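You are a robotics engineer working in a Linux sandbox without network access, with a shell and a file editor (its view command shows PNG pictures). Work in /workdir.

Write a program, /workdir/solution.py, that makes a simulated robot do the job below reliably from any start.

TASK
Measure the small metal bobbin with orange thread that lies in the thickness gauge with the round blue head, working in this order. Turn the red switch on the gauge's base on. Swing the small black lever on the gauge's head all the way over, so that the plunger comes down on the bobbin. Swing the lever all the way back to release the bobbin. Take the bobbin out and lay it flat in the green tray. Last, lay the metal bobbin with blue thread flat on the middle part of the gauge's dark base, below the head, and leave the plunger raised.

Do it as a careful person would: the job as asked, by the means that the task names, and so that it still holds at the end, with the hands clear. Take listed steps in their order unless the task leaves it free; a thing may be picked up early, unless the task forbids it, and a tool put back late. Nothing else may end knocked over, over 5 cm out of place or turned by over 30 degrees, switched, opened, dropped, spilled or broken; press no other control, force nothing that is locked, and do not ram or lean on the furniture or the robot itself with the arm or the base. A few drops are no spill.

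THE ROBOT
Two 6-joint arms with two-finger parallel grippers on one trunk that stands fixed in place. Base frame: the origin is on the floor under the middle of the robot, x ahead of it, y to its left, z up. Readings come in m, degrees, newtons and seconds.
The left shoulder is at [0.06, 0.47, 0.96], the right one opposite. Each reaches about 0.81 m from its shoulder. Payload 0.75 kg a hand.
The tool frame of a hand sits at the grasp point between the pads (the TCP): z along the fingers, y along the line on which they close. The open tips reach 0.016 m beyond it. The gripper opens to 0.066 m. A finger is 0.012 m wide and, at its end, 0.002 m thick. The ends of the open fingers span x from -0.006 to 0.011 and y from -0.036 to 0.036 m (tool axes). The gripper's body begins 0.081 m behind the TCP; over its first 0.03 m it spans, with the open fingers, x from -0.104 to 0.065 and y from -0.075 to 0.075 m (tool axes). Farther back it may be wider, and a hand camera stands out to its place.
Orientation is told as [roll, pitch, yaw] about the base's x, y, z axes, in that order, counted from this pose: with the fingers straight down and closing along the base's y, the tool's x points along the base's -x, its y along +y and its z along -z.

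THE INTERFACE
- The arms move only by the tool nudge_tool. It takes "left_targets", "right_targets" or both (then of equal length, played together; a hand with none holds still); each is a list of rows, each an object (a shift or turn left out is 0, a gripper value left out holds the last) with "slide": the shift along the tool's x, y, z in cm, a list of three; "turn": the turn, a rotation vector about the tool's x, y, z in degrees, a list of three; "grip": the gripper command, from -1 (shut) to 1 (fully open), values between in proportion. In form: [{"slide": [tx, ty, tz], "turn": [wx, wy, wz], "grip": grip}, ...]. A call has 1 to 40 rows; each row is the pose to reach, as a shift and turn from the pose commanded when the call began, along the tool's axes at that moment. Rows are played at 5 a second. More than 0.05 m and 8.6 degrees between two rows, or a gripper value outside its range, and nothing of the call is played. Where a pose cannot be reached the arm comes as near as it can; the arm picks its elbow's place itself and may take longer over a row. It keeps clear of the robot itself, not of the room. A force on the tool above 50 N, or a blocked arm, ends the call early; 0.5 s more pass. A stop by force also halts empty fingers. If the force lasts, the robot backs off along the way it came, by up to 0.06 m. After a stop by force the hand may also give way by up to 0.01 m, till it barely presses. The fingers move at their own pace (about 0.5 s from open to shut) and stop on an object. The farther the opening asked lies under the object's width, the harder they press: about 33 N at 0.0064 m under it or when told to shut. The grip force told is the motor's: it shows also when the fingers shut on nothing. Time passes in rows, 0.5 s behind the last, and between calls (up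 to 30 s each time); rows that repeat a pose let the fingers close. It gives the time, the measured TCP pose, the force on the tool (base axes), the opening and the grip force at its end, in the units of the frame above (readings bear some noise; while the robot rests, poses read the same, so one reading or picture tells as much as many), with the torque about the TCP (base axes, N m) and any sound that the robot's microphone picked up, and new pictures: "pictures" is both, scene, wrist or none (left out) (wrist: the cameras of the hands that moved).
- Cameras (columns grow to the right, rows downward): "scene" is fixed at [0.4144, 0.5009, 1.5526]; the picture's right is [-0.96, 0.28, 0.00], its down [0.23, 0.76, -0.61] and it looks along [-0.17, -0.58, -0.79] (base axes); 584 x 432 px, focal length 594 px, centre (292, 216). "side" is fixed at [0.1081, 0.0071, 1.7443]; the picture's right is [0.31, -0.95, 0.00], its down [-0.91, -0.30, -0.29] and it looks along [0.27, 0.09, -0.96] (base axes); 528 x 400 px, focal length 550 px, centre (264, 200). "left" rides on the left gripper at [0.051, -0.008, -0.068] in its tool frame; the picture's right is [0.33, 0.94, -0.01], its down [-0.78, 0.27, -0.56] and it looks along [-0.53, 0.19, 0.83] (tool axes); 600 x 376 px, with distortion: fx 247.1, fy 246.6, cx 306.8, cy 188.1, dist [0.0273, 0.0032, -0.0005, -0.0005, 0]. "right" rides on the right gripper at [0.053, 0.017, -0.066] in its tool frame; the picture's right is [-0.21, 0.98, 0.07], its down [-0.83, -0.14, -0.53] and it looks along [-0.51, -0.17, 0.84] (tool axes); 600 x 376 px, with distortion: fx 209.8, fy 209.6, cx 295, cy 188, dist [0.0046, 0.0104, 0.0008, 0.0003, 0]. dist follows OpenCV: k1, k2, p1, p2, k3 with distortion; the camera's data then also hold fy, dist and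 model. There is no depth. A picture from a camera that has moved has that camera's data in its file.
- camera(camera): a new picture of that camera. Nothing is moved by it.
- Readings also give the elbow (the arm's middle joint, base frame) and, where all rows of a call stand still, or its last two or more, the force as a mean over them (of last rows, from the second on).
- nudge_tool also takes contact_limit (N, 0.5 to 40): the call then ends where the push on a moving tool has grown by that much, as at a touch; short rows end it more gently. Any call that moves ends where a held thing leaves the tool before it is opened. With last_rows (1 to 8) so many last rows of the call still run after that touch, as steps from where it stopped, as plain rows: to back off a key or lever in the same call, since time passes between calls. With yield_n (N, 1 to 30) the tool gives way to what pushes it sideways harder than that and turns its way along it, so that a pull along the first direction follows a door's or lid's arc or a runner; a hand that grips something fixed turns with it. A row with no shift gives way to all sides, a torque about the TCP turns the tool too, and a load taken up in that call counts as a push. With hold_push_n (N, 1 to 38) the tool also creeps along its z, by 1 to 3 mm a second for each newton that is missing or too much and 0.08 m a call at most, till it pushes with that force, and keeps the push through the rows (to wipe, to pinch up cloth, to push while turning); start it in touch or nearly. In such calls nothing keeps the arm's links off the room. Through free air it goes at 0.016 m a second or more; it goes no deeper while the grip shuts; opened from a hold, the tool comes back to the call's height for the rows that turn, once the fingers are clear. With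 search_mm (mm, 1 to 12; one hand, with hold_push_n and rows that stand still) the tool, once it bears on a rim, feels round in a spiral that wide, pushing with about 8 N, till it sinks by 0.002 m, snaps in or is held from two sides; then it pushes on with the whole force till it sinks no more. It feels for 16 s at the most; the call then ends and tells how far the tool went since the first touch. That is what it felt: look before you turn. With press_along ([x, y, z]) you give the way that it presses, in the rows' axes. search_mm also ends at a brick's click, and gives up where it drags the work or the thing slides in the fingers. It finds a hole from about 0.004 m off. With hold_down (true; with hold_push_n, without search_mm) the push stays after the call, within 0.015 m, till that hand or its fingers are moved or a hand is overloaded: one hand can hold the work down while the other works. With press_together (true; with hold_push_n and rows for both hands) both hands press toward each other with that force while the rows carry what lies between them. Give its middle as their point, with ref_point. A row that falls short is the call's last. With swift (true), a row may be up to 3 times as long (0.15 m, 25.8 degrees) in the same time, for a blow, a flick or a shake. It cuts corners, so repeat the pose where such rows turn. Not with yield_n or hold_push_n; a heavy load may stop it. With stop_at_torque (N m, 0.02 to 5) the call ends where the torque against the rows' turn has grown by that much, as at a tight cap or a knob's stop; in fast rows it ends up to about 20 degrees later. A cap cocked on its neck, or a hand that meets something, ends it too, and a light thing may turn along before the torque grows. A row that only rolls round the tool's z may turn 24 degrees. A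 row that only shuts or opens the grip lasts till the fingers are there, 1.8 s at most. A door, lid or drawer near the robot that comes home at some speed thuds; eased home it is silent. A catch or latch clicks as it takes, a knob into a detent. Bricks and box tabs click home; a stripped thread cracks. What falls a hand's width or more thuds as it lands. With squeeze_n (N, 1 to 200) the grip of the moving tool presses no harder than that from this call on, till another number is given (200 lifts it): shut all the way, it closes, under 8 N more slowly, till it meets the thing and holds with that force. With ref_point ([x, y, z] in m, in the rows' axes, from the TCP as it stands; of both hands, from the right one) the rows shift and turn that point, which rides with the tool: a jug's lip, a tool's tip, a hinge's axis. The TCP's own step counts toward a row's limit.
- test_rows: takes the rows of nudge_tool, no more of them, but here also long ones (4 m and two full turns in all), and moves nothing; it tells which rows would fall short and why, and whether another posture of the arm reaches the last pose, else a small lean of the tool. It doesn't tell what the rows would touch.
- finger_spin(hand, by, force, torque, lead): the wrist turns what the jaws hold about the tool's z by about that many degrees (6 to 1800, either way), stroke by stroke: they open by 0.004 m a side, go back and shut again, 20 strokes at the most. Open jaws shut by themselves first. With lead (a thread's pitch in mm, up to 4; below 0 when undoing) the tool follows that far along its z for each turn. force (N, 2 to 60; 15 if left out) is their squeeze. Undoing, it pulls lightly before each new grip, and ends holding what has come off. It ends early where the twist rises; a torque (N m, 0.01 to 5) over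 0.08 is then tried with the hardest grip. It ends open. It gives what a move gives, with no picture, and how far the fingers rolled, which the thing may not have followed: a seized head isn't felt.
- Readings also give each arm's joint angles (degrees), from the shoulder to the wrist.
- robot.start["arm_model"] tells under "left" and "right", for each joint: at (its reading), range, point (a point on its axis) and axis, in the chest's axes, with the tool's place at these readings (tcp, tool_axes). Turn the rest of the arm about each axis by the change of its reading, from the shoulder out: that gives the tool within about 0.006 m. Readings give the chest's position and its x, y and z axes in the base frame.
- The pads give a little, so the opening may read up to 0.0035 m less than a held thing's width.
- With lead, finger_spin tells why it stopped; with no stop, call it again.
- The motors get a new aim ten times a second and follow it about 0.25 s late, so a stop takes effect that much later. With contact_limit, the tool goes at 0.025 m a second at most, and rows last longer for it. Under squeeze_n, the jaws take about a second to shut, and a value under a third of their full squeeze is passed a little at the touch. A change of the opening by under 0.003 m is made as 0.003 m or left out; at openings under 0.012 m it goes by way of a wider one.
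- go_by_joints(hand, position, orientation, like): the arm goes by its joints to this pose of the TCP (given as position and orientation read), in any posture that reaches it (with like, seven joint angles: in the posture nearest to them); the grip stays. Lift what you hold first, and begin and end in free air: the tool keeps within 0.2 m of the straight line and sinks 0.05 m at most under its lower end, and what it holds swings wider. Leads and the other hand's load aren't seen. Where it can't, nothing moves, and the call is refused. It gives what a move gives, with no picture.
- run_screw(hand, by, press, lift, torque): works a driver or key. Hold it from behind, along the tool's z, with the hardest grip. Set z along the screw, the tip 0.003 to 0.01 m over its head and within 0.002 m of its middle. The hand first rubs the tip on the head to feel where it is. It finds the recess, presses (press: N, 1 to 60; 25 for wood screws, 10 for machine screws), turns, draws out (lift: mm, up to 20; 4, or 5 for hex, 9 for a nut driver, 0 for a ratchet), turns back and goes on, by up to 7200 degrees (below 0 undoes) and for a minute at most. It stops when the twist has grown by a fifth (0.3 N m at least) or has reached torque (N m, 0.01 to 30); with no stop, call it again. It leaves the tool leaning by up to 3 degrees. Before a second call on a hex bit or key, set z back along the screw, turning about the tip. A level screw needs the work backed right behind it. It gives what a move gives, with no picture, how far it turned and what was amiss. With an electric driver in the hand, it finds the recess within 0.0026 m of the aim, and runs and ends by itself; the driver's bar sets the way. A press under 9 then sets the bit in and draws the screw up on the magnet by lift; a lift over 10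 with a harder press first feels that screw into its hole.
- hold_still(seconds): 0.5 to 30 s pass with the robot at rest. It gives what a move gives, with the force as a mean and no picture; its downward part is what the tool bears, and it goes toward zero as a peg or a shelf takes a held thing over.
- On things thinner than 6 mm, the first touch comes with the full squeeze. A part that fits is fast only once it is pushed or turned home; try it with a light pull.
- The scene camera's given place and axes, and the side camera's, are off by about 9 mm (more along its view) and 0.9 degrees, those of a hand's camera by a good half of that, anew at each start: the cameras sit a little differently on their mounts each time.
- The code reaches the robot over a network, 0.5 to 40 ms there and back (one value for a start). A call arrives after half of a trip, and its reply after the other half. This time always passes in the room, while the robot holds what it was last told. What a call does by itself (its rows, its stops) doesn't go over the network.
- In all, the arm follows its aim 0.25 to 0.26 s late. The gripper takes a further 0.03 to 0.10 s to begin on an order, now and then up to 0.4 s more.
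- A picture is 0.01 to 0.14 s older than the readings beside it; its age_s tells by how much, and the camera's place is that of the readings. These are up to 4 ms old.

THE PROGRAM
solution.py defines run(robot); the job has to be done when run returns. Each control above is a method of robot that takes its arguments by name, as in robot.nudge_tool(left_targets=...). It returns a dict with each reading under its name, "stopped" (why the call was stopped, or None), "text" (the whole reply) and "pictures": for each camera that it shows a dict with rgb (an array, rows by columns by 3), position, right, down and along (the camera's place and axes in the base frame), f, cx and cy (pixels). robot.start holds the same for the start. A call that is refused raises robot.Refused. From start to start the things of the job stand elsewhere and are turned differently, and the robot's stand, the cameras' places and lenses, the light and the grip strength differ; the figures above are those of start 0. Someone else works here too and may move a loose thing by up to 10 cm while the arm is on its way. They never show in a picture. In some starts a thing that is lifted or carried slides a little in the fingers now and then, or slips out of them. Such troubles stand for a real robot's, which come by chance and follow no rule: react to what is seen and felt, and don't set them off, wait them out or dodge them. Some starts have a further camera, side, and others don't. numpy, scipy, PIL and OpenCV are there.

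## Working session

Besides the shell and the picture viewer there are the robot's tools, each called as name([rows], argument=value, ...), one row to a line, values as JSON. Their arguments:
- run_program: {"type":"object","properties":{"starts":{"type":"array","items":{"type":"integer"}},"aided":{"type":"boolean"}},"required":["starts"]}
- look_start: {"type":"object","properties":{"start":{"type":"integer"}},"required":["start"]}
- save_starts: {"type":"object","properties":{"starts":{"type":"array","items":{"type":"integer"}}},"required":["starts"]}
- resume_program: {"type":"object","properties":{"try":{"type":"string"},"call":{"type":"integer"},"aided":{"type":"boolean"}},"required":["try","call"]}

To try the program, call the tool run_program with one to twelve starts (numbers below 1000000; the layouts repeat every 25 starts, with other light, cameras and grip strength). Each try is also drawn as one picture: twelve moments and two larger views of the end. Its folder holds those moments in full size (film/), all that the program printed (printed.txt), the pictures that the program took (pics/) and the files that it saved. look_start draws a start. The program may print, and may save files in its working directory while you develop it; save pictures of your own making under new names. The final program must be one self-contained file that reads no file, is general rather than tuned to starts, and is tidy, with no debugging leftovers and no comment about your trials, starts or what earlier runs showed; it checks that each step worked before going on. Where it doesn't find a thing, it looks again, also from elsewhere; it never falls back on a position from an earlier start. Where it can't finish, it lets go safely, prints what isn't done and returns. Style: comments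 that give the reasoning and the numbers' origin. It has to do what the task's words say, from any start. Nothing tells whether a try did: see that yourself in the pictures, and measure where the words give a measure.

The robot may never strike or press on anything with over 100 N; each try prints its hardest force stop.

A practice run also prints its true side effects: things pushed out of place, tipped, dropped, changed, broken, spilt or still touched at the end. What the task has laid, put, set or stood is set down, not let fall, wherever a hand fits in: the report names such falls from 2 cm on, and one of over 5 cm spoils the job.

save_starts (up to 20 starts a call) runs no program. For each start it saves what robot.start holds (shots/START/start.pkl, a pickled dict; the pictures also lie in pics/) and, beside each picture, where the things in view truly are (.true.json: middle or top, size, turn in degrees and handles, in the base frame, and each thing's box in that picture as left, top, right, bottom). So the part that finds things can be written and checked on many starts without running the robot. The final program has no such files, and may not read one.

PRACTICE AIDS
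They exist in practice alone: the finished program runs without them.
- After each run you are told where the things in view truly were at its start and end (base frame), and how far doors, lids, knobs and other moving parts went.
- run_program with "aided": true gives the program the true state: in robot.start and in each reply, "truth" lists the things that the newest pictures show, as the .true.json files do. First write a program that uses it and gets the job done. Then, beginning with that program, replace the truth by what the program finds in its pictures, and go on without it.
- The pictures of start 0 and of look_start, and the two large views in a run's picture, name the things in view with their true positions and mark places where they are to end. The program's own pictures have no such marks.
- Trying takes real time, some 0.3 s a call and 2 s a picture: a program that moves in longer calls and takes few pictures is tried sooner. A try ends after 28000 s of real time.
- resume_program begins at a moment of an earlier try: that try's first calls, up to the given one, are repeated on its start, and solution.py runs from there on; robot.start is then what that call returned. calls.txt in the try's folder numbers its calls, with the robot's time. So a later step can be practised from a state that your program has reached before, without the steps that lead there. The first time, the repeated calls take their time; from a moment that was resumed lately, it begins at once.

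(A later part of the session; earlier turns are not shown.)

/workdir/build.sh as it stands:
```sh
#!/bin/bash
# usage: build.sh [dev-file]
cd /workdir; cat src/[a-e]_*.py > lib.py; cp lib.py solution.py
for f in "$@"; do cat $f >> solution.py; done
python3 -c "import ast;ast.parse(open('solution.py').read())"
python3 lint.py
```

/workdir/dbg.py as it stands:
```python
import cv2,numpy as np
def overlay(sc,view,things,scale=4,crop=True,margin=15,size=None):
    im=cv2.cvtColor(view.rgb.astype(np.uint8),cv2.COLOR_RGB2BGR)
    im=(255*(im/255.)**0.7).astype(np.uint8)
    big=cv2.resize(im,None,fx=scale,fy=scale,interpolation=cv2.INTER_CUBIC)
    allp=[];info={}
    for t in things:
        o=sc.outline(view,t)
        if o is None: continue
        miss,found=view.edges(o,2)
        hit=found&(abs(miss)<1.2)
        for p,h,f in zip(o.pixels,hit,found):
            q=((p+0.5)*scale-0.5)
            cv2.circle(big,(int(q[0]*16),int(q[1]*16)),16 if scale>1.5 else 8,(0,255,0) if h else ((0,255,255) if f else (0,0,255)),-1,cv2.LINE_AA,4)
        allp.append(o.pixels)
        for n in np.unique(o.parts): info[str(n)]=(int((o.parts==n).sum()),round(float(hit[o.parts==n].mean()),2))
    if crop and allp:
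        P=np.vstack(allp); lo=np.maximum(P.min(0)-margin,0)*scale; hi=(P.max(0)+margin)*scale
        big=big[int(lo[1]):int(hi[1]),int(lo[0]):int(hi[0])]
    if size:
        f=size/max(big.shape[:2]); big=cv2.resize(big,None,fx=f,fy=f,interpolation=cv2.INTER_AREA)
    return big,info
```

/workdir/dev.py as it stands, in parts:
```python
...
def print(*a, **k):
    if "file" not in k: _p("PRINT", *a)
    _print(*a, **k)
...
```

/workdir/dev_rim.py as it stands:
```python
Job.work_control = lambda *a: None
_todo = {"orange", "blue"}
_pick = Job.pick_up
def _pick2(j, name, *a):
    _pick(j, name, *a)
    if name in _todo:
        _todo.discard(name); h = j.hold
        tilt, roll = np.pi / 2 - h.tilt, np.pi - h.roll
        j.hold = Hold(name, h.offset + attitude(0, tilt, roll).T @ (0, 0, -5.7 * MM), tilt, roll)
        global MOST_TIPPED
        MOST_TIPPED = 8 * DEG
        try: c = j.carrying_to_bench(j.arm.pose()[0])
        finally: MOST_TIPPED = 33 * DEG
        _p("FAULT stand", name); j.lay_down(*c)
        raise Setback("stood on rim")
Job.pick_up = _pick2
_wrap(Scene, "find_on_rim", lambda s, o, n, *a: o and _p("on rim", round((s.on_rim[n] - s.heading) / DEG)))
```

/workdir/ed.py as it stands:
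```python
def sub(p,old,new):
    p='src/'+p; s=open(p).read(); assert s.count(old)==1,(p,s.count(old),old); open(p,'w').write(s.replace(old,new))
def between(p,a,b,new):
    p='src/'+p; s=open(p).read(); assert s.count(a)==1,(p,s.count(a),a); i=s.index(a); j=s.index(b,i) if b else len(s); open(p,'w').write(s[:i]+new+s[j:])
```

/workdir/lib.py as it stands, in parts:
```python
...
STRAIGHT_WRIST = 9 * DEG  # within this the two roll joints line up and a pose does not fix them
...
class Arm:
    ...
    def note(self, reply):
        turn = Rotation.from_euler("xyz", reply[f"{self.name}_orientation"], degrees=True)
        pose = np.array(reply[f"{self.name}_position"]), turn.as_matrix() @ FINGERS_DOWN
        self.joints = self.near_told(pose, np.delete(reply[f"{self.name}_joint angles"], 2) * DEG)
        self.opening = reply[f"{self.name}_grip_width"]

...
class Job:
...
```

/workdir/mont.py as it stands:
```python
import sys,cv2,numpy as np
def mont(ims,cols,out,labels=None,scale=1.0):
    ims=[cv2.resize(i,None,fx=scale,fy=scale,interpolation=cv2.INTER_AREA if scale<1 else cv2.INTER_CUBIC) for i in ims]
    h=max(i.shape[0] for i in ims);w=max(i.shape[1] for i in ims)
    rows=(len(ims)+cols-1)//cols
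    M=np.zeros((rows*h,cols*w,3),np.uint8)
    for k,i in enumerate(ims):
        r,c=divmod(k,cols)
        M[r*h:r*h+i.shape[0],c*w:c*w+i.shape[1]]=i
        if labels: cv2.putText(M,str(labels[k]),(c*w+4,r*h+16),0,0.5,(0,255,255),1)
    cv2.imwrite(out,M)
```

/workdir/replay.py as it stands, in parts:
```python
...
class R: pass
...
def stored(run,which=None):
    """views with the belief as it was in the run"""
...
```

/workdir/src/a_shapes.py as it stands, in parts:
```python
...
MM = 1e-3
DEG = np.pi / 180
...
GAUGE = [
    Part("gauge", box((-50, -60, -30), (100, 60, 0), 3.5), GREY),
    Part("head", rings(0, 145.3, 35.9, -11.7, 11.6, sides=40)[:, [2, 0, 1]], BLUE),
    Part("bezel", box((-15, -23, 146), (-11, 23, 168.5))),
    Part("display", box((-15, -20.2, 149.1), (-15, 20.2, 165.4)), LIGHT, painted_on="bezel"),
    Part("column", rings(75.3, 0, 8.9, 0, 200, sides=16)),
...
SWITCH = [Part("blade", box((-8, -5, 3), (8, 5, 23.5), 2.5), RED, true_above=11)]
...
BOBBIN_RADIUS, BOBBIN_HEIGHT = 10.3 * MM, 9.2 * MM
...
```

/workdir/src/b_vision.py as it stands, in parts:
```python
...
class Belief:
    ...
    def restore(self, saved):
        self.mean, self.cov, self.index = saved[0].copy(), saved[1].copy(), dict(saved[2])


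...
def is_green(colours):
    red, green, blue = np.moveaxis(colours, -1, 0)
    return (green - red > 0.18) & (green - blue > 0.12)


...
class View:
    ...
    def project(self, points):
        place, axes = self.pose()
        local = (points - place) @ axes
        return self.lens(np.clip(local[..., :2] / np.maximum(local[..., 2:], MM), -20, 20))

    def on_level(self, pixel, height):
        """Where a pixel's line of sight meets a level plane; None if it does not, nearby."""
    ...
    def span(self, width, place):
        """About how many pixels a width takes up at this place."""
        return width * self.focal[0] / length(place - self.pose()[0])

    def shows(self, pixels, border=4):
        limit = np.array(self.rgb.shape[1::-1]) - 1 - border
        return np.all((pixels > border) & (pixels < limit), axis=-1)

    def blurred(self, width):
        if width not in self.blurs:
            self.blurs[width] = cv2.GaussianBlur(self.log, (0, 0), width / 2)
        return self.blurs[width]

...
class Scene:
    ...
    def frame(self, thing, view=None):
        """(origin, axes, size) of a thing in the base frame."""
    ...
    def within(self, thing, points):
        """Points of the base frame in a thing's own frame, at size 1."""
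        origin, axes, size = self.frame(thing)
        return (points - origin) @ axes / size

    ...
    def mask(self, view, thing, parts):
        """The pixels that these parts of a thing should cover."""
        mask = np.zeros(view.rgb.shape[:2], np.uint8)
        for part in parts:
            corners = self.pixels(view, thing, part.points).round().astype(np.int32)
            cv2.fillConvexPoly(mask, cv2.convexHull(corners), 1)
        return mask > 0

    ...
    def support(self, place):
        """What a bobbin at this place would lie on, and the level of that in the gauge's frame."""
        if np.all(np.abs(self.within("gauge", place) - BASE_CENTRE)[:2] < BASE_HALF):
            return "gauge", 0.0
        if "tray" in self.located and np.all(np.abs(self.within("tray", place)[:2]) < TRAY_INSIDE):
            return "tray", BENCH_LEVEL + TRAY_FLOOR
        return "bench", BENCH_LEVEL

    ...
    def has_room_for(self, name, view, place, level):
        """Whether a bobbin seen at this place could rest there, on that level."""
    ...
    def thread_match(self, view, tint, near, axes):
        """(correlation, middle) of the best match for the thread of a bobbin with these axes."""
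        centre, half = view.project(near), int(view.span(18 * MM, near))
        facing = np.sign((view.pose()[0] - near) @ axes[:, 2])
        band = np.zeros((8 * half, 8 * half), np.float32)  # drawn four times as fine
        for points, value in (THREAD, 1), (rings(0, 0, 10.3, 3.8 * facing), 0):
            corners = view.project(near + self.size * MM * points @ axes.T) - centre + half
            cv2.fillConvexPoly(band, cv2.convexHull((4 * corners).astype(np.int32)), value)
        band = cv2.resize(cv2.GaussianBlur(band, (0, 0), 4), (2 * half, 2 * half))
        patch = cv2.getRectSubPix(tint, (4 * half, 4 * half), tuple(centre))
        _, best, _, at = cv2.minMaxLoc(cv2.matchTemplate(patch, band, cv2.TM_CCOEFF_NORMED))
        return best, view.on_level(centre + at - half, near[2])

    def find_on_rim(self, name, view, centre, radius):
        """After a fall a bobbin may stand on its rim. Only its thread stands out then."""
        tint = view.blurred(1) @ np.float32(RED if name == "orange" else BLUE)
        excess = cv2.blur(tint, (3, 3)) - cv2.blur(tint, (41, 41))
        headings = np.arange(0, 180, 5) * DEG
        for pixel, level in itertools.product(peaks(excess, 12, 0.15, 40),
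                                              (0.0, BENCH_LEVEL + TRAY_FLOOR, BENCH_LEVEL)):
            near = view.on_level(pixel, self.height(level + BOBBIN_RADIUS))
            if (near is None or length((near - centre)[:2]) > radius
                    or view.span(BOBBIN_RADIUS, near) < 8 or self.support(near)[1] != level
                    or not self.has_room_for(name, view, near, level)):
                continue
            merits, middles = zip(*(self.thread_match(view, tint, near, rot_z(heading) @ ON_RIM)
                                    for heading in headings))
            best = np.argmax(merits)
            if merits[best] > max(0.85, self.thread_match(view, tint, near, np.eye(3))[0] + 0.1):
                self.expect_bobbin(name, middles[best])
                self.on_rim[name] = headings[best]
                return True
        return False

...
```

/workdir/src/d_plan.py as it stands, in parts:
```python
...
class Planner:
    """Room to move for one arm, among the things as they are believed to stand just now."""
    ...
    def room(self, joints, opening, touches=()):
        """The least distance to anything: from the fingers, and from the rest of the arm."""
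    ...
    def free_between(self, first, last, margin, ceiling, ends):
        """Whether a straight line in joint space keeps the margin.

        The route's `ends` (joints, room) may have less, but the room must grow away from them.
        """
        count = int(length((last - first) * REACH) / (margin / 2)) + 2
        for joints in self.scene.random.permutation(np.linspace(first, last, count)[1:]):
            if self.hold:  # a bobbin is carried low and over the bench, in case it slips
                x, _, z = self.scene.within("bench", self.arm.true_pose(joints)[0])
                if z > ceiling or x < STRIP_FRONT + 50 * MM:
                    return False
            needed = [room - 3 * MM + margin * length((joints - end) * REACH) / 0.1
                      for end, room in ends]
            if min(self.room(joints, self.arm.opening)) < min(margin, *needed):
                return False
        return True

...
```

```bash
cd /workdir && export OMP_NUM_THREADS=1 && python3 - <<'E'
from ed import *
sub("b_vision.py","        return best, view.on_level(centre + at - half, near[2])\n","        return best * (band.mean() > 0.02), view.on_level(centre + at - half, near[2])\n")
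sub("b_vision.py","        excess = cv2.blur(tint, (3, 3)) - cv2.blur(tint, (41, 41))\n","""        excess = (cv2.blur(tint, (3, 3)) - cv2.blur(tint, (41, 41))) * (tint > 0.35)
        excess[is_green(view.blurred(2)) | self.mask(view, "fingers", view.fingers)] = 0
""")
sub("b_vision.py","""                    or view.span(BOBBIN_RADIUS, near) < 8 or self.support(near)[1] != level
                    or not self.has_room_for(name, view, near, level)):""","""                    or view.span(BOBBIN_RADIUS, near) < 8 or not view.shows(pixel, 20)
                    or self.support(near)[1] != level
                    or not self.has_room_for(name, view, near, level)):""")
sub("b_vision.py","max(0.85, self","max(0.9, self")
E
./build.sh dev.py dev_rim.py
python3 t_x.py P > /tmp/p.txt & python3 t_x.py N; wait; cat /tmp/p.txt | grep -v "\[\]"
```

```text
unused [] long []
204 [(0.87, 0.94, 11, 'o', False), (0.82, 0.95, 147, 'o', False), (0.81, 0.55, 100, 'o', False), (0.8, 0.95, 162, 'o', False), (0.78, 0.97, 151, 'o', False)]
209 [(0.87, 0.93, 65, 'o', False), (0.84, 0.95, 11, 'o', False), (0.82, 0.55, 100, 'o', False), (0.81, 0.95, 136, 'o', False), (0.79, 0.95, 69, 'o', False)]
211 [(0.9, 0.5, 102, 'o', True), (0.88, 0.5, 100, 'o', False), (0.8, 0.93, 12, 'o', False), (0.78, 0.94, 71, 'o', False), (0.78, 0.0, 45, 'o', False)]
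213 [(0.87, 0.43, 222, 'o', False), (0.85, 0.95, 141, 'o', False), (0.83, 0.52, 247, 'o', False), (0.81, 0.39, 76, 'o', False), (0.8, 0.96, 185, 'o', False)]
217 [(0.91, 0.91, 158, 'b', False), (0.88, 0.49, 113, 'o', False), (0.87, 0.97, 117, 'o', False), (0.84, 0.98, 115, 'o', False), (0.83, 0.96, 54, 'o', False)]
218 [(0.93, 0.59, 163, 'o', True), (0.88, 0.55, 77, 'o', False), (0.87, 0.56, 79, 'o', False), (0.86, 0.93, 10, 'o', False), (0.82, 0.93, 50, 'o', False)]
221 [(0.92, 0.9, 149, 'b', False), (0.82, 0.94, 69, 'o', False), (0.8, 0.95, 10, 'o', False), (0.78, 0.0, 43, 'o', False), (0.77, 0.39, 41, 'o', False)]
222 [(0.85, 0.47, 15, 'o', False), (0.82, 0.96, 10, 'o', False), (0.81, 0.44, 85, 'o', False), (0.79, 0.52, 8, 'o', False), (0.78, 0.95, 121, 'o', False)]
223 [(0.86, 0.55, 109, 'o', False), (0.85, 0.95, 11, 'o', False), (0.84, 0.89, 77, 'o', False), (0.84, 0.55, 111, 'o', False), (0.83, 0.92, 144, 'o', False)]
224 [(0.87, 0.94, 9, 'o', False), (0.85, 0.95, 79, 'o', False), (0.84, 0.82, 72, 'b', False), (0.84, 0.5, 117, 'o', False), (0.83, 0.93, 11, 'o', False)]
300 44 True [(0.92, 0.69, 20, [-101, -1]), (0.73, 0.59, 95, [-27, -39])]
300 47 True [(0.97, 0.44, 15, [-101, -1]), (0.78, 0.41, 140, [-28, -44])]
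300 54 True [(0.97, 0.44, 15, [-102, 0]), (0.89, 0.3, 50, [-44, -66])]
300 59 True [(0.97, 0.4, 15, [-102, -1]), (0.76, 0.45, 140, [-29, -44])]
300 61 True [(0.97, 0.0, 20, [-102, -1])]
303 60 False [(0.88, 0.65, 150, [-100, 2]), (0.86, 0.64, 145, [-99, 2])]
303 66 True [(0.96, 0.54, 145, [-101, 2]), (0.66, 0.61, 10, [-30, -40])]
303 73 False [(0.67, 0.31, 40, [-27, -44]), (0.64, 0.45, 35, [-28, -45])]
303 75 True [(0.96, 0.48, 145, [-101, 2]), (0.63, 0.59, 0, [-30, -40])]
303 79 False [(0.85, 0.55, 145, [-101, 3]), (0.85, 0.55, 145, [-101, 3])]
303 83 True [(0.92, 0.7, 145, [-100, 1]), (0.88, 0.67, 140, [-100, 1])]
307 60 False [(0.89, 0.59, 90, [-98, 3]), (0.86, 0.59, 85, [-99, 3])]
307 65 True [(0.97, 0.31, 85, [-99, 1])]
307 73 True [(0.96, 0.66, 85, [-99, 3]), (0.76, 0.37, 125, [-25, -38])]
307 81 True [(0.95, 0.7, 80, [-98, 2]), (0.69, 0.42, 140, [-26, -43])]
307 83 True [(0.94, 0.71, 80, [-98, 2]), (0.7, 0.39, 145, [-25, -44])]
307 93 True [(0.96, 0.66, 85, [-98, 2])]
301 44 True [(0.96, 0.27, 80, [-25, -76]), (0.7, 0.35, 100, [-29, -40])]
301 53 False [(0.89, 0.57, 85, [-24, -75]), (0.74, 0.4, 140, [-26, -44])]
301 65 True [(0.93, 0.35, 80, [-24, -76]), (0.75, 0.34, 115, [-28, -44])]
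301 73 True [(0.96, 0.33, 85, [-25, -75])]
301 78 True [(0.93, 0.37, 80, [-24, -76]), (0.67, 0.37, 75, [-28, -37])]
315 50 False [(0.89, 0.67, 165, [-15, -147]), (0.88, 0.66, 170, [-16, -148])]
315 76 True [(0.91, 0.67, 170, [-22, -145])]
306 187 True [(0.96, 0.69, 50, [-100, 97])]
306 191 True [(0.96, 0.57, 45, [-100, 96])]
301 96 False [(0.87, 0.68, 0, [-46, 148])]
301 99 True [(0.96, 0.72, 175, [-50, 148])]
301 104 True [(0.98, 0.53, 175, [-49, 148])]
301 106 True [(0.97, 0.0, 0, [-49, 148])]
301 126 False [(0.45, 0.75, 80, [-34, 5]), (0.44, 0.82, 75, [-37, 5])]
```

```bash
cd /workdir && export OMP_NUM_THREADS=1 && python3 - <<'E'
from ed import *
sub("b_vision.py","""        excess[is_green(view.blurred(2)) | self.mask(view, "fingers", view.fingers)] = 0
""","""        other = (is_green(view.blurred(2)) | self.mask(view, "fingers", view.fingers)
                 | self.mask(view, "switch", SWITCH) | self.mask(view, "gauge", GAUGE[1:]))
        excess[cv2.dilate(other.astype(np.uint8), np.ones((5, 5))) > 0] = 0
""")
sub("b_vision.py","max(0.9, self","max(0.85, self")
E
./build.sh dev.py dev_rim.py
python3 t_x.py P > /tmp/p.txt & python3 t_x.py N; wait; cat /tmp/p.txt | grep -v "\[\]" | cut -c1-48 | paste - - -
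```

```text
unused [] long []
204 [(0.87, 0.94, 11, 'o', False), (0.82, 0.95, 147, 'o', False), (0.8, 0.95, 162, 'o', False), (0.8, 0.31, 104, 'o', False), (0.8, -0.0, 106, 'o', False)]
209 [(0.87, 0.93, 65, 'o', False), (0.84, 0.95, 11, 'o', False), (0.82, 0.52, 100, 'o', False), (0.81, 0.95, 136, 'o', False), (0.8, 0.4, 102, 'o', False)]
211 [(0.89, 0.49, 102, 'o', True), (0.86, 0.49, 100, 'o', True), (0.8, 0.93, 12, 'o', False), (0.78, 0.94, 71, 'o', False), (0.77, 0.94, 161, 'o', False)]
213 [(0.85, 0.95, 141, 'o', False), (0.8, 0.96, 185, 'o', False), (0.8, 0.43, 74, 'o', False), (0.79, 0.0, 51, 'o', False), (0.79, -0.08, 147, 'o', False)]
217 [(0.91, 0.91, 158, 'b', False), (0.87, 0.97, 117, 'o', False), (0.87, 0.09, 113, 'o', True), (0.84, 0.98, 115, 'o', False), (0.83, 0.96, 54, 'o', False)]
218 [(0.87, 0.56, 79, 'o', True), (0.87, 0.56, 77, 'o', True), (0.86, 0.93, 10, 'o', False), (0.82, 0.93, 50, 'o', False), (0.8, 0.95, 124, 'o', False)]
221 [(0.92, 0.9, 149, 'b', False), (0.82, 0.94, 69, 'o', False), (0.8, 0.95, 10, 'o', False), (0.76, 0.89, 14, 'b', False), (0.75, 0.42, 37, 'o', False)]
222 [(0.82, 0.96, 10, 'o', False), (0.79, 0.46, 49, 'o', False), (0.78, 0.95, 121, 'o', False), (0.78, 0.87, 134, 'b', False), (0.78, 0.85, 136, 'b', False)]
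223 [(0.85, 0.95, 11, 'o', False), (0.85, 0.55, 111, 'o', False), (0.84, 0.89, 77, 'o', False), (0.84, 0.51, 109, 'o', False), (0.83, 0.92, 144, 'o', False)]
224 [(0.87, 0.94, 9, 'o', False), (0.85, 0.95, 79, 'o', False), (0.84, 0.82, 72, 'b', False), (0.83, 0.93, 11, 'o', False), (0.8, 0.95, 151, 'o', False)]
300 44 True [(0.92, 0.69, 20, [-101, -1])]	300 47 True [(0.97, 0.44, 15, [-101, -1])]	300 54 True [(0.97, 0.44, 15, [-102, 0])]
300 59 True [(0.97, 0.4, 15, [-102, -1])]	300 61 True [(0.97, 0.0, 20, [-102, -1])]	303 60 True [(0.86, 0.64, 145, [-99, 2])]
303 66 True [(0.96, 0.54, 145, [-101, 2])]	303 75 True [(0.96, 0.48, 145, [-101, 2])]	303 79 True [(0.85, 0.55, 145, [-101, 3]), (0.85
303 83 True [(0.88, 0.67, 140, [-100, 1])]	307 60 True [(0.89, 0.59, 90, [-98, 3])]	307 65 True [(0.97, 0.31, 85, [-99, 1])]
307 73 True [(0.96, 0.66, 85, [-99, 3])]	307 81 True [(0.95, 0.7, 80, [-98, 2])]	307 83 True [(0.94, 0.71, 80, [-98, 2])]
307 93 True [(0.96, 0.66, 85, [-98, 2])]	301 44 True [(0.96, 0.27, 80, [-25, -76])]	301 53 True [(0.89, 0.57, 85, [-24, -75])]
301 65 True [(0.93, 0.35, 80, [-24, -76])]	301 73 True [(0.96, 0.33, 85, [-25, -75])]	301 78 True [(0.93, 0.37, 80, [-24, -76])]
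315 50 True [(0.88, 0.66, 170, [-16, -148])]	315 76 True [(0.91, 0.67, 170, [-22, -145])]	306 187 True [(0.96, 0.69, 50, [-100, 97])]
306 191 True [(0.96, 0.57, 45, [-100, 96])]	301 96 True [(0.87, 0.68, 0, [-46, 148])]	301 99 True [(0.96, 0.72, 175, [-50, 148])]
301 104 True [(0.98, 0.53, 175, [-49, 148])]	301 106 True [(0.97, 0.0, 0, [-49, 148])]	301 126 False [(0.45, 0.75, 80, [-34, 5]), (0.44
```

```bash
cd /workdir && export OMP_NUM_THREADS=1 && cat > t_rim.py <<'E'
from replay import *
ims=[];lab=[]
for run,I in (('016_start211',[102]),('016_start218',[79]),('016_start217',[113])):
  for i,j,v,rep in stored(run,I):
    sc=j.scene; r=sc.find_on_rim('orange',v,sc.frame('orange' if 'orange' in sc.located else 'gauge')[0],0.2)
    x,y=v.project(sc.frame('orange')[0]).round().astype(int); im=v.rgb[...,::-1].astype(np.uint8).copy(); cv2.circle(im,(x,y),25,(0,255,255)); ims.append(cv2.resize(im,None,fx=.75,fy=.75)); lab.append(f"{run[-3:]} {i}"); print(sc.within('gauge',sc.frame('orange')[0])/MM)
mont(ims,3,'pics/m1.jpg',lab)
E
python3 t_rim.py
```

```text
[-24.99 -26.46  10.3 ]
[-33.13 -22.53  10.3 ]
[-31.09 -20.48  10.3 ]
```

View /workdir/pics/m1.jpg

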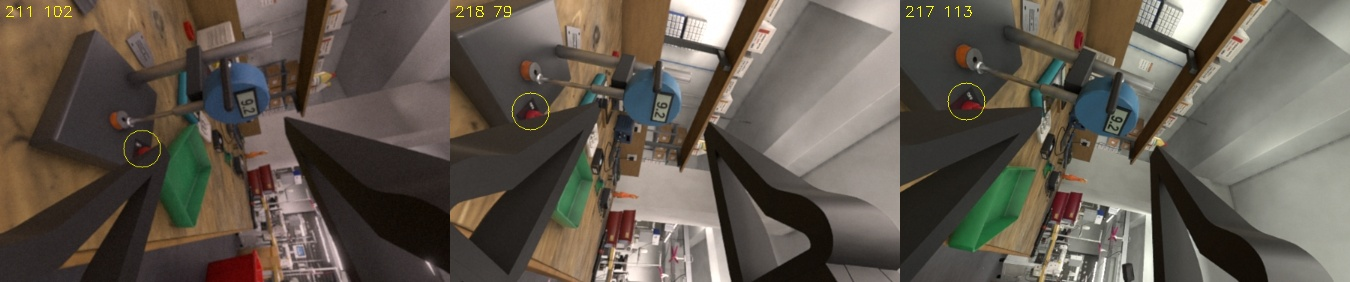

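run_program(starts=[300,303,304,307], aided=true)

```text
start 300: the program ran to its end; ended at 234 s after 86 calls; force stops 0; side effects: none; picture: runs/019_start300/film.png
truly, at the start (base frame, m): thickness gauge power switch middle [0.421, -0.008, 0.775], turned to 0.0 degrees (shut 0.0, open 90.0); thickness gauge lift lever middle [0.432, 0.072, 0.913], turned to 70.0 degrees (shut 0.0, open 70.0); bobbin middle [0.44, 0.038, 0.768], turned -175.0 degrees; green work tray top [0.496, -0.172, 0.74], turned 1.0 degrees; bobbin middle [0.33, 0.174, 0.74], turned -54.0 degrees; thickness gauge anvil top [0.44, 0.038, 0.764], turned -85.0 degrees; thickness gauge plunger middle [0.44, 0.031, 0.819], slid to 0.0183 (shut 0.0, open 0.019); thickness gauge middle [0.463, 0.033, 0.842], turned -85.0 degrees; work tray middle [0.496, -0.172, 0.754], turned 1.0 degrees
truly, at the end (base frame, m): thickness gauge power switch middle [0.421, -0.008, 0.775], turned to 0.0 degrees (shut 0.0, open 90.0); thickness gauge lift lever middle [0.432, 0.072, 0.913], turned to 70.0 degrees (shut 0.0, open 70.0); bobbin middle [0.351, 0.023, 0.74], turned -109.0 degrees; green work tray top [0.496, -0.172, 0.74], turned 1.0 degrees; bobbin middle [0.33, 0.174, 0.74], turned -54.0 degrees; thickness gauge anvil top [0.44, 0.038, 0.764], turned -85.0 degrees
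truly, parts that move: thickness gauge power switch turns from 0 (shut) to 90 (open) degrees: 0 at the start, 0 to 0 on the way, 0 at the end; thickness gauge lift lever turns from 0 (shut) to 70 (open) degrees: 70 at the start, 70 to 70 on the way, 70 at the end; thickness gauge plunger slides from 0 (shut) to 19 (open) mm: 18.3 at the start, 18.3 to 18.8 on the way, 18.8 at the end; multimeter range dial turns from 0 (shut) to 120 (open) degrees: 0 at the start, 0 to 0 on the way, 0 at the end; needles drawer slides from 0 (shut) to 303 (open) mm: 0 at the start, 0 to 0 on the way, 0 at the end
Starting the step over: stood on rim.
Starting the step over: it found no way there; nothing moved.
Starting the step over: it found no way there; nothing moved.
Starting the step over: it found no way there; nothing moved.
Starting the step over: it found no way there; nothing moved.
Starting the step over: it found no way there; nothing moved.
Starting the step over: it found no way there; nothing moved.
Starting the step over: it found no way there; nothing moved.
Not done: lay the orange bobbin in the tray; lay the blue bobbin on the gauge

start 303: the program ran to its end; ended at 461 s after 154 calls; force stops 0; side effects: none; picture: runs/019_start303/film.png
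truly, at the start (base frame, m): thickness gauge power switch middle [0.468, -0.162, 0.784], turned to 0.0 degrees (shut 0.0, open 90.0); thickness gauge lift lever middle [0.54, -0.126, 0.923], turned to 70.0 degrees (shut 0.0, open 70.0); bobbin middle [0.517, -0.152, 0.777], turned 130.0 degrees; green work tray top [0.356, -0.263, 0.749], turned 26.0 degrees; bobbin middle [0.54, -0.03, 0.749], turned -63.0 degrees; thickness gauge anvil top [0.517, -0.152, 0.773], turned -140.0 degrees; thickness gauge plunger middle [0.511, -0.156, 0.829], slid to 0.0184 (shut 0.0, open 0.02); work tray middle [0.356, -0.263, 0.764], turned 26.0 degrees; thickness gauge middle [0.526, -0.174, 0.852], turned -140.0 degrees
truly, at the end (base frame, m): thickness gauge power switch middle [0.468, -0.162, 0.784], turned to 1.3 degrees (shut 0.0, open 90.0); thickness gauge lift lever middle [0.54, -0.126, 0.923], turned to 70.0 degrees (shut 0.0, open 70.0); bobbin middle [0.344, -0.236, 0.753], turned 113.0 degrees; green work tray top [0.356, -0.263, 0.749], turned 26.0 degrees; bobbin middle [0.511, -0.154, 0.777], turned -132.0 degrees; thickness gauge anvil top [0.517, -0.152, 0.773], turned -140.0 degrees; cooling fan rotor middle [0.283, -0.595, 0.758], turned to -0.0 degrees (shut 0.0, open 360.0); cooling fan middle [0.283, -0.595, 0.757], turned -133.0 degrees; cartridge fuse middle [0.372, -0.484, 0.754], turned -140.0 degrees; cartridge fuse middle [0.384, -0.498, 0.754], turned -140.0 degrees; fuse tray middle [0.384, -0.498, 0.752], turned -140.0 degrees; cartridge fuse middle [0.396, -0.512, 0.754], turned -140.0 degrees
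truly, parts that move: thickness gauge power switch turns from 0 (shut) to 90 (open) degrees: 0 at the start, 0 to 1.5 on the way, 1.3 at the end; thickness gauge lift lever turns from 0 (shut) to 70 (open) degrees: 70 at the start, 70 to 70 on the way, 70 at the end; thickness gauge plunger slides from 0 (shut) to 20 (open) mm: 18.4 at the start, 18.2 to 18.4 on the way, 18.2 at the end; cooling fan rotor turns from 0 (shut) to 360 (open) degrees: -0 at the start, -0 to -0 on the way, -0 at the end; multimeter range dial turns from 0 (shut) to 120 (open) degrees: 0 at the start, 0 to 0 on the way, 0 at the end; needles drawer slides from 0 (shut) to 305 (open) mm: 0 at the start, 0 to 0 on the way, 0 at the end; fuses drawer slides from 0 (shut) to 305 (open) mm: 0 at the start, 0 to 0 on the way, 0 at the end; snap press lever turns from 0 (shut) to 55 (open) degrees: -0 at the start, -0 to -0 on the way, -0 at the end
Starting the step over: stood on rim.
Starting the step over: stood on rim.
Done.

start 304: the program ran to its end; ended at 479 s after 179 calls; force stops 0; side effects: none; picture: runs/019_start304/film.png
truly, at the start (base frame, m): thickness gauge power switch middle [0.341, 0.024, 0.782], turned to 0.0 degrees (shut 0.0, open 90.0); thickness gauge lift lever middle [0.359, 0.103, 0.922], turned to 70.0 degrees (shut 0.0, open 70.0); bobbin middle [0.365, 0.069, 0.775], turned 179.0 degrees; green work tray top [0.376, -0.186, 0.746], turned 173.0 degrees; bobbin middle [0.245, 0.134, 0.747], turned -89.0 degrees; thickness gauge anvil top [0.365, 0.069, 0.771], turned -91.0 degrees; thickness gauge plunger middle [0.364, 0.061, 0.827], slid to 0.0185 (shut 0.0, open 0.02); thickness gauge middle [0.388, 0.061, 0.85], turned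 -91.0 degrees; work tray middle [0.376, -0.186, 0.761], turned 173.0 degrees; multimeter range dial middle [0.576, -0.138, 0.782], turned to 0.0 degrees (shut 0.0, open 120.0); needle plate middle [0.547, 0.021, 0.745], turned -111.0 degrees
truly, at the end (base frame, m): thickness gauge power switch middle [0.341, 0.024, 0.782], turned to 0.0 degrees (shut 0.0, open 90.0); thickness gauge lift lever middle [0.359, 0.103, 0.922], turned to 70.0 degrees (shut 0.0, open 70.0); bobbin middle [0.382, -0.155, 0.751], turned -146.0 degrees; green work tray top [0.376, -0.186, 0.746], turned 173.0 degrees; bobbin middle [0.354, 0.062, 0.775], turned 18.0 degrees; thickness gauge anvil top [0.365, 0.069, 0.771], turned -91.0 degrees
truly, parts that move: thickness gauge power switch turns from 0 (shut) to 90 (open) degrees: 0 at the start, 0 to 0 on the way, 0 at the end; thickness gauge lift lever turns from 0 (shut) to 70 (open) degrees: 70 at the start, 70 to 70 on the way, 70 at the end; thickness gauge plunger slides from 0 (shut) to 20 (open) mm: 18.5 at the start, 18.5 to 18.5 on the way, 18.5 at the end; multimeter range dial turns from 0 (shut) to 120 (open) degrees: 0 at the start, 0 to 0 on the way, 0 at the end; snap press lever turns from 0 (shut) to 55 (open) degrees: -0 at the start, -0 to -0 on the way, -0 at the end; snap press ram slides from 0 (shut) to 29 (open) mm: -0 at the start, -0 to -0 on the way, -0 at the end; fuses drawer slides from 0 (shut) to 307 (open) mm: 0 at the start, 0 to 0 on the way, 0 at the end
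Starting the step over: stood on rim.
Starting the step over: the fingers missed the orange bobbin.
Starting the step over: stood on rim.
Done.

start 307: the program ran to its end; ended at 504 s after 153 calls; force stops 0; side effects: gauge plunger was changed; bobbin doesn't lie flat; picture: runs/019_start307/film.png
truly, at the start (base frame, m): thickness gauge power switch middle [0.383, -0.014, 0.779], turned to 0.0 degrees (shut 0.0, open 90.0); thickness gauge lift lever middle [0.407, 0.063, 0.918], turned to 70.0 degrees (shut 0.0, open 70.0); bobbin middle [0.41, 0.029, 0.772], turned 176.0 degrees; green work tray top [0.371, -0.229, 0.744], turned -40.0 degrees; bobbin middle [0.339, 0.111, 0.744], turned -106.0 degrees; thickness gauge anvil top [0.41, 0.029, 0.768], turned -94.0 degrees; thickness gauge plunger middle [0.409, 0.021, 0.824], slid to 0.0184 (shut 0.0, open 0.02); thickness gauge middle [0.433, 0.02, 0.847], turned -94.0 degrees; work tray middle [0.371, -0.229, 0.759], turned -40.0 degrees
truly, at the end (base frame, m): thickness gauge power switch middle [0.384, -0.014, 0.779], turned to 0.0 degrees (shut 0.0, open 90.0); thickness gauge lift lever middle [0.407, 0.063, 0.918], turned to 70.0 degrees (shut 0.0, open 70.0); bobbin middle [0.369, -0.23, 0.748], turned 147.0 degrees; green work tray top [0.371, -0.229, 0.744], turned -40.0 degrees; bobbin middle [0.397, 0.033, 0.778], turned 93.0 degrees; thickness gauge anvil top [0.41, 0.029, 0.768], turned -94.0 degrees
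truly, parts that move: thickness gauge power switch turns from 0 (shut) to 90 (open) degrees: 0 at the start, 0 to 0 on the way, 0 at the end; thickness gauge lift lever turns from 0 (shut) to 70 (open) degrees: 70 at the start, 70 to 70 on the way, 70 at the end; thickness gauge plunger slides from 0 (shut) to 20 (open) mm: 18.4 at the start, 8.3 to 18.5 on the way, 8.3 at the end; snap press lever turns from 0 (shut) to 55 (open) degrees: -0 at the start, -0 to -0 on the way, -0 at the end; multimeter range dial turns from 0 (shut) to 120 (open) degrees: -0 at the start, -0 to -0 on the way, -0 at the end; fuses drawer slides from 0 (shut) to 305 (open) mm: 0 at the start, 0 to 0 on the way, 0 at the end; cooling fan rotor turns from 0 (shut) to 360 (open) degrees: 0 at the start, 0 to 0 on the way, 0 at the end; snap press ram slides from 0 (shut) to 28 (open) mm: -0 at the start, -0 to -0 on the way, -0 at the end
Starting the step over: stood on rim.
Starting the step over: the hand finds no place for the blue bobbin.
Done.
```

```bash
cd /workdir && awk -F'[][]' '$2>=44' runs/019_start300/dev.txt | grep -v "follow err" | cut -c1-150 | head -40; python3 - <<'E'
import pickle,numpy as np
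st,log,S=pickle.load(open('runs/019_start300/log.pkl','rb'))
last=None
for i,(n,kw,rep) in enumerate(log):
    if isinstance(rep,dict):
        p=[t.get('now') for t in rep.get('truth',[]) if 'plunger' in t['name']]
        if p and p!=last: print(i+1,p); last=p
        if 'left_position' in rep: R=rep
    elif i<82: print(i+1,kw['hand'],np.round(kw['position'],3),np.round(kw['like']),R[kw['hand']+'_position'],R[kw['hand']+'_joint angles'])
E
```

```text
[44]   grip 66 66.1 0.0
[45] look ['g0.87', 't0.97'] tip [-147.   -12.7   48.8] corr [-0.1  0.1 -0. ] k 0.9232
[45] on rim 20
[45] bobbin orange 0.025 (array([-98. ,  -1.9, -19.7]), None)
[45] PRINT Starting the step over: stood on rim.
[45] PLAN right picking_ways 3.5 [20.  20.  57.3] q [  67.   37.   82.  -19.   47. -126.]
[47]   swing right 2 err [-0.   0.  -0.1  0.2  0.3  0. ]
[48] look ['g0.95', 't0.00'] tip [-125.1  -13.5   55.6] corr [ 0.9 -0.6  0.2] k 0.9229
[48] on rim 15
[48] bobbin orange 0.025 (array([-99.4,  -2.7, -19.7]), None)
[50] look ['g0.89', 't0.00'] tip [-110.2   -6.5    7.1] corr [-0.  -0.3  0.2] k 0.9233
[50] on rim 15
[50] bobbin orange 0.025 (array([-98.8,  -3.1, -19.7]), None)
[55]   grip 0 18.5 13.3
[58] REFUSED go_by_joints it found no way there; nothing moved
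[58] PRINT Starting the step over: it found no way there; nothing moved.
[59]   grip 0 18.4 13.2
[60] REFUSED go_by_joints it found no way there; nothing moved
[60] PRINT Starting the step over: it found no way there; nothing moved.
[61]   grip 0 18.4 13.5
[62] REFUSED go_by_joints it found no way there; nothing moved
[62] PRINT Starting the step over: it found no way there; nothing moved.
[63]   grip 0 18.4 12.8
[64] REFUSED go_by_joints it found no way there; nothing moved
[64] PRINT Starting the step over: it found no way there; nothing moved.
[65]   grip 0 18.4 13.2
[66] REFUSED go_by_joints it found no way there; nothing moved
[66] PRINT Starting the step over: it found no way there; nothing moved.
[67]   grip 0 18.4 13.6
[68] REFUSED go_by_joints it found no way there; nothing moved
[68] PRINT Starting the step over: it found no way there; nothing moved.
[69]   grip 0 18.4 13.0
[70] REFUSED go_by_joints it found no way there; nothing moved
[70] PRINT Starting the step over: it found no way there; nothing moved.
[71]   grip 0 18.4 13.3
[72]   swing right 1 err [-0.1  0.  -0.1 -0.4  0.1  0.8]
[73] look ['g0.89', 't0.00'] tip [-99.5  -2.6  36.9] corr [0.4 0.3 0.5] k 0.9233
[75] look ['g0.97', 't0.00'] tip [-99.1   3.8   5.8] corr [-0.6  0.  -0.3] k 0.9231
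[77]   grip 0 18.4 13.0
[81]   grip 28 28.4 0.1
1 [0.0183]
31 [0.0188]
58 right [ 0.448 -0.033  0.845] [ 51.  33.   0. 101.  60. -10. -75.] [0.3709, 0.0297, 0.821] [56.2, 37.0, 0.0, 93.2, 33.2, 10.4, -94.7]
60 right [ 0.449 -0.034  0.847] [ 51.  33.   0. 101.  60.  -9. -75.] [0.3709, 0.0297, 0.821] [56.2, 37.0, 0.0, 93.2, 33.2, 10.4, -94.7]
62 right [ 0.449 -0.034  0.847] [ 51.  33.   0. 101.  60.  -9. -75.] [0.3709, 0.0297, 0.821] [56.2, 37.0, 0.0, 93.2, 33.2, 10.4, -94.7]
64 right [ 0.449 -0.034  0.847] [ 51.  33.   0. 101.  60.  -9. -75.] [0.3709, 0.0297, 0.821] [56.2, 37.0, 0.0, 93.2, 33.2, 10.3, -94.7]
66 right [ 0.449 -0.034  0.847] [ 51.  33.   0. 101.  60.  -9. -75.] [0.3709, 0.0297, 0.821] [56.2, 37.0, 0.0, 93.2, 33.2, 10.3, -94.7]
68 right [ 0.44  -0.02   0.837] [ 53.  35.   0.  99.  67. -10. -77.] [0.3709, 0.0296, 0.821] [56.2, 37.0, 0.0, 93.2, 33.2, 10.3, -94.7]
70 right [ 0.441 -0.024  0.84 ] [ 53.  34.   0. 100.  67. -10. -77.] [0.3709, 0.0296, 0.821] [56.2, 37.0, 0.0, 93.2, 33.2, 10.3, -94.7]
```

```bash
cd /workdir && export OMP_NUM_THREADS=1 && cat > t_gbj.py <<'E'
from replay import *
out=[]
for d in sorted(glob.glob('runs/01[3-9]_*')):
    try: st,log,S=pickle.load(open(d+'/log.pkl','rb'))
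    except Exception as e: continue
    r=R(); r.start=st; j=Job(r); last=st
    for i,(n,kw,rep) in enumerate(log):
        ks=[k for k in S if k<=i]
        if n=='go_by_joints' and ks:
            sv,loc,rests,name,q,op=S[max(ks)]
            j.scene.belief.restore(sv); j.scene.located=set(loc)-{'orange','blue'}; j.scene.bench=j.scene.belief['gauge']; a=j.arms[kw['hand']=='right']; a.note(last)
            P=Planner(j.scene,a); q1=np.delete(kw['like'],2)*DEG
            rm=[min(P.room(q,a.opening))/MM for q in np.linspace(a.joints,q1,5)]
            out.append((round(float(min(rm))),np.round(rm).astype(int).tolist(),d[5:],i+1,isinstance(rep,str),round(a.opening*1000),round(float(np.abs(q1-a.joints).max()/DEG))))
        if isinstance(rep,dict) and 'left_position' in rep: last=rep
print(len(out))
for o in sorted(out)[:24]: print(o)
E
python3 t_gbj.py
```

```text
281
(1, [5, 4, 2, 2, 1], '017_start305', 108, False, 21, 2)
(7, [7, 12, 17, 16, 15], '017_start308', 106, False, 19, 2)
(9, [15, 18, 9, 22, 27], '019_start300', 60, True, 18, 27)
(9, [15, 18, 9, 22, 27], '019_start300', 62, True, 18, 27)
(9, [15, 18, 9, 22, 27], '019_start300', 64, True, 18, 27)
(9, [15, 18, 9, 22, 27], '019_start300', 66, True, 18, 27)
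(10, [15, 18, 10, 21, 27], '019_start300', 58, True, 18, 27)
(10, [23, 12, 10, 18, 23], '018_start304', 102, False, 18, 18)
(10, [29, 10, 24, 58, 53], '018_start307', 384, False, 66, 53)
(12, [15, 15, 12, 15, 24], '019_start300', 68, True, 18, 34)
(12, [15, 16, 12, 16, 25], '019_start300', 70, True, 18, 33)
(12, [18, 16, 12, 15, 28], '013_start116', 142, False, 19, 20)
(12, [20, 17, 13, 12, 12], '019_start307', 46, False, 18, 35)
(13, [13, 18, 27, 39, 56], '017_start315', 131, False, 66, 19)
(13, [30, 23, 13, 14, 26], '018_start307', 339, False, 66, 19)
(14, [15, 14, 26, 29, 36], '013_start112', 137, False, 18, 20)
(14, [23, 19, 16, 14, 15], '015_start61', 38, False, 66, 23)
(14, [31, 28, 21, 19, 14], '016_start204', 160, False, 66, 27)
(15, [15, 17, 20, 24, 31], '016_start209', 14, False, 66, 20)
(15, [15, 34, 57, 53, 53], '017_start315', 125, False, 66, 20)
(15, [18, 16, 15, 15, 16], '013_start7', 198, False, 66, 20)
(15, [19, 15, 15, 15, 18], '013_start7', 13, False, 66, 22)
(15, [20, 19, 18, 15, 22], '019_start304', 163, False, 18, 24)
(15, [28, 27, 23, 19, 15], '018_start307', 323, False, 66, 20)
```

```bash
cd /workdir && export OMP_NUM_THREADS=1 && python3 - <<'E'
from ed import *
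sub("d_plan.py","""            if min(self.room(joints, self.arm.opening)) < min(margin, *needed):
""","""            # Through a straight wrist the robot steers by itself, and refuses a tight passage.
            extra = 6 * MM * (1 + len(self.arm.shunned)) * (abs(joints[4]) < STRAIGHT_WRIST)
            if min(self.room(joints, self.arm.opening)) < min(margin + extra, *needed):
""")
E
awk -F'[][]' '$2>=105' runs/019_start307/dev.txt | grep -v "follow err" | cut -c1-150 | head -50; echo; grep -B22 "fingers missed" runs/019_start304/dev.txt | cut -c1-140
```

```text
[106]   grip 0 18.3 13.5
[108]   swing right 1 err [ 0.2  0.2 -0.2  0.2  0.4  0.1]
[111] look ['t0.68', 't0.80', 'g0.00', 't0.74'] tip [ -28.4 -265.1   40. ] corr [-0.1  0.1  0.4] k 0.9304
[115] look ['t0.70', 't0.59', 'g0.00', 't0.79'] tip [ -25.4 -268.6    7.5] corr [0.  0.1 0.4] k 0.9306
[117]   grip 0 18.3 13.8
[119]   grip 28 28.3 0.0
[121]   grip 66 65.9 0.0
[122] look ['g0.00', 't0.97'] tip [ -59.9 -239.3   49. ] corr [-0.   0.   0.3] k 0.9307
[122] bobbin orange 0.025 (array([ -24.6, -271.8,  -21.4]), 'orange')
[122] PLAN right picking_ways 4.4 [45.  24.  57.3] q [  70.   46.   66.  -14.   46. -144.]
[123]   swing right 2 err [-0.   0.1 -0.1  0.1  0.   0.2]
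[124] look ['g1.00', 't0.00'] tip [-105.9   69.    51.4] corr [-0.4  0.  -0.4] k 0.9308
[124] bobbin blue 0.025 (array([-81.4,  91. , -25.4]), None)
[126] look ['g1.00', 't0.00'] tip [-89.1  82.7   4.6] corr [-0.   0.1  0. ] k 0.9308
[126] bobbin blue 0.025 (array([-81.4,  90.6, -25.4]), None)
[131]   grip 0 18.3 13.1
[132] PRINT Starting the step over: the hand finds no place for the blue bobbin.
[133]   grip 0 18.3 12.8
[135]   swing right 3 err [-0.  -0.1  0.3  0.3 -0.1 -0.2]
[136] look ['g0.85', 't0.85'] tip [-70.7  -1.1  37.9] corr [-0.1 -0.3  0.5] k 0.9305
[138] look ['g0.62', 't0.80'] tip [-31.    2.3  14.8] corr [-0.   0.1  0.2] k 0.9304
[140]   grip 0 18.3 13.3
[147]   grip 28 28.4 0.1
[149]   grip 66 65.9 0.0
[150] look ['g0.81', 't0.86'] tip [-72.5  -3.1  54.8] corr [-0.4 -0.2 -0.5] k 0.9304
[150] bobbin blue 0.025 (array([22.3, -1.4,  4.6]), None)
[153]   swing right 2 err [-0.1 -0.1  0.1  0.1  0.1 -0.3]
[153] PRINT Done.

[52] bobbin orange 0.025 (array([ 12.5, 151.6, -25.4]), None)
[52] PRINT Starting the step over: stood on rim.
[52] PLAN left picking_ways 3.9 [-75.   40.   57.3] q [ 18.  15. 135.  82.  34.  52.]
[55]   swing left 1 err [-0.2  0.2  0.1 -0.3  0.1  0.2]
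[56] look ['g1.00', 't0.00'] tip [ -4.6 203.2  39.3] corr [-2.9  0.8  0.2] k 0.9331
[56] on rim 16
[56] bobbin orange 0.025 (array([  1.6, 150. , -19.7]), 'blue')
[57]   follow err [ 1.4 -0.1  1.8] 0.5 F [-9.   5.8  7.5]
[58] look ['g0.97', 't0.00'] tip [ -3.  171.5   3.5] corr [-0.4  0.3 -0. ] k 0.9335
[58] on rim 16
[58] bobbin orange 0.025 (array([  1.5, 150.1, -19.7]), 'blue')
[59]   follow err [ 0.9 -0.2  0.7] 0.3 F [-0.2 -1.3  5.4]
[60]   follow err [1.  0.2 1.3] 0.6 F [-7.5  6.5  8.3]
[61]   follow err [2.  0.5 2.5] 0.5 F [-8.1  5.4  6.6]
[62]   follow err [ 0.8 -0.3  1.7] 0.4 F [ 4.2 -0.6  4.3]
[63]   follow err [1.4 0.1 2.4] 0.4 F [-9.9  3.5  6.9]
[64]   follow err [ 1.5 -1.2  2.5] 0.5 F [-7.   4.   7.2]
[65]   follow err [0.5 0.1 1.9] 0.4 F [ 3.4 -3.6  4.5]
[66]   follow err [1.3 0.5 2.2] 0.4 F [-9.9  3.3  7.4]
[67]   follow err [ 0.5 -1.3  1.8] 0.3 F [-8.5  5.2  6.7]
[68]   grip 0 7.7 15.4
[69]   grip 28 27.7 0.1
[69] PRINT Starting the step over: the fingers missed the orange bobbin.
```

```bash
cd /workdir && cat > t_settle.py <<'E'
import glob,re,numpy as np,sys
np.set_printoptions(precision=1,suppress=True,linewidth=200)
E={}
for d in sorted(glob.glob(sys.argv[1])):
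    try: L=open(d+'/dev.txt').read().split('\n')
    except: continue
    run=[];kind=None
    for l in L:
        if 'PLAN' in l: kind=l.split()[3]
        m=re.search(r'follow err \[(.*?)\]',l)
        if m: run.append([float(x) for x in m.group(1).split()])
        else:
            if run and 'grip 0' in l and kind: E.setdefault(kind,[]).append((len(run),*run[-1])); kind=None
            if run and re.search(r'grip (2[6-9]|3[0-2]) ',l) and kind is None: E.setdefault('lay',[]).append((len(run),*run[-1]))
            run=[]
for k,v in E.items():
    v=np.array(v); print(k,len(v),'n',np.bincount(v[:,0].astype(int)),'z',np.percentile(v[:,3],[0,10,50,90,100]),'xy',np.percentile(np.hypot(v[:,1],v[:,2]),[50,90,100]))
E
python3 t_settle.py 'runs/01[3-9]_*'
```

```text
switch_ways 45 n [ 0  0  0  3  8  5  6  4 19] z [-1.7 -0.6  0.   1.3  2.9] xy [0.6 1.1 1.8]
lever_ways 61 n [ 0  0  0 14 10  6  5  4 22] z [-4.1 -0.7  0.3  0.8  2.3] xy [0.5 0.9 2.3]
picking_ways 95 n [ 0  0  0  0 30 20  8 15  6 16] z [-1.1 -0.7  0.2  1.2  2.2] xy [0.8 1.5 2.5]
lay 86 n [ 0 27 33 13  5  1  6  1] z [-0.5 -0.1  1.4  2.8  5.5] xy [ 1.   2.3 11.3]
```

```bash
cd /workdir && python3 - <<'E'
import json,glob
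for f in sorted(glob.glob('shots/0/pics/*.true.json'))[:4]:
    d=json.load(open(f))
    for t in (d if isinstance(d,list) else d.get('things',d)):
        if 'anvil' in str(t) or 'green work' in str(t): print(f[-22:],t)
E
```

```text
ics/000_left.true.json {'name': 'green work tray', 'top': [0.496, -0.172, 0.74], 'size': [0.119, 0.175], 'yaw': 1.0}
ics/000_left.true.json {'name': 'thickness gauge anvil', 'top': [0.44, 0.038, 0.764], 'size': [0.074, 0.083], 'yaw': -85.0}
cs/000_right.true.json {'name': 'green work tray', 'top': [0.496, -0.172, 0.74], 'size': [0.119, 0.175], 'yaw': 1.0}
cs/000_right.true.json {'name': 'thickness gauge anvil', 'top': [0.44, 0.038, 0.764], 'size': [0.074, 0.083], 'yaw': -85.0}
cs/000_scene.true.json {'name': 'green work tray', 'top': [0.496, -0.172, 0.74], 'size': [0.119, 0.175], 'yaw': 1.0}
cs/000_scene.true.json {'name': 'thickness gauge anvil', 'top': [0.44, 0.038, 0.764], 'size': [0.074, 0.083], 'yaw': -85.0}
ics/000_side.true.json {'name': 'green work tray', 'top': [0.496, -0.172, 0.74], 'size': [0.119, 0.175], 'yaw': 1.0}
ics/000_side.true.json {'name': 'thickness gauge anvil', 'top': [0.44, 0.038, 0.764], 'size': [0.074, 0.083], 'yaw': -85.0}
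```

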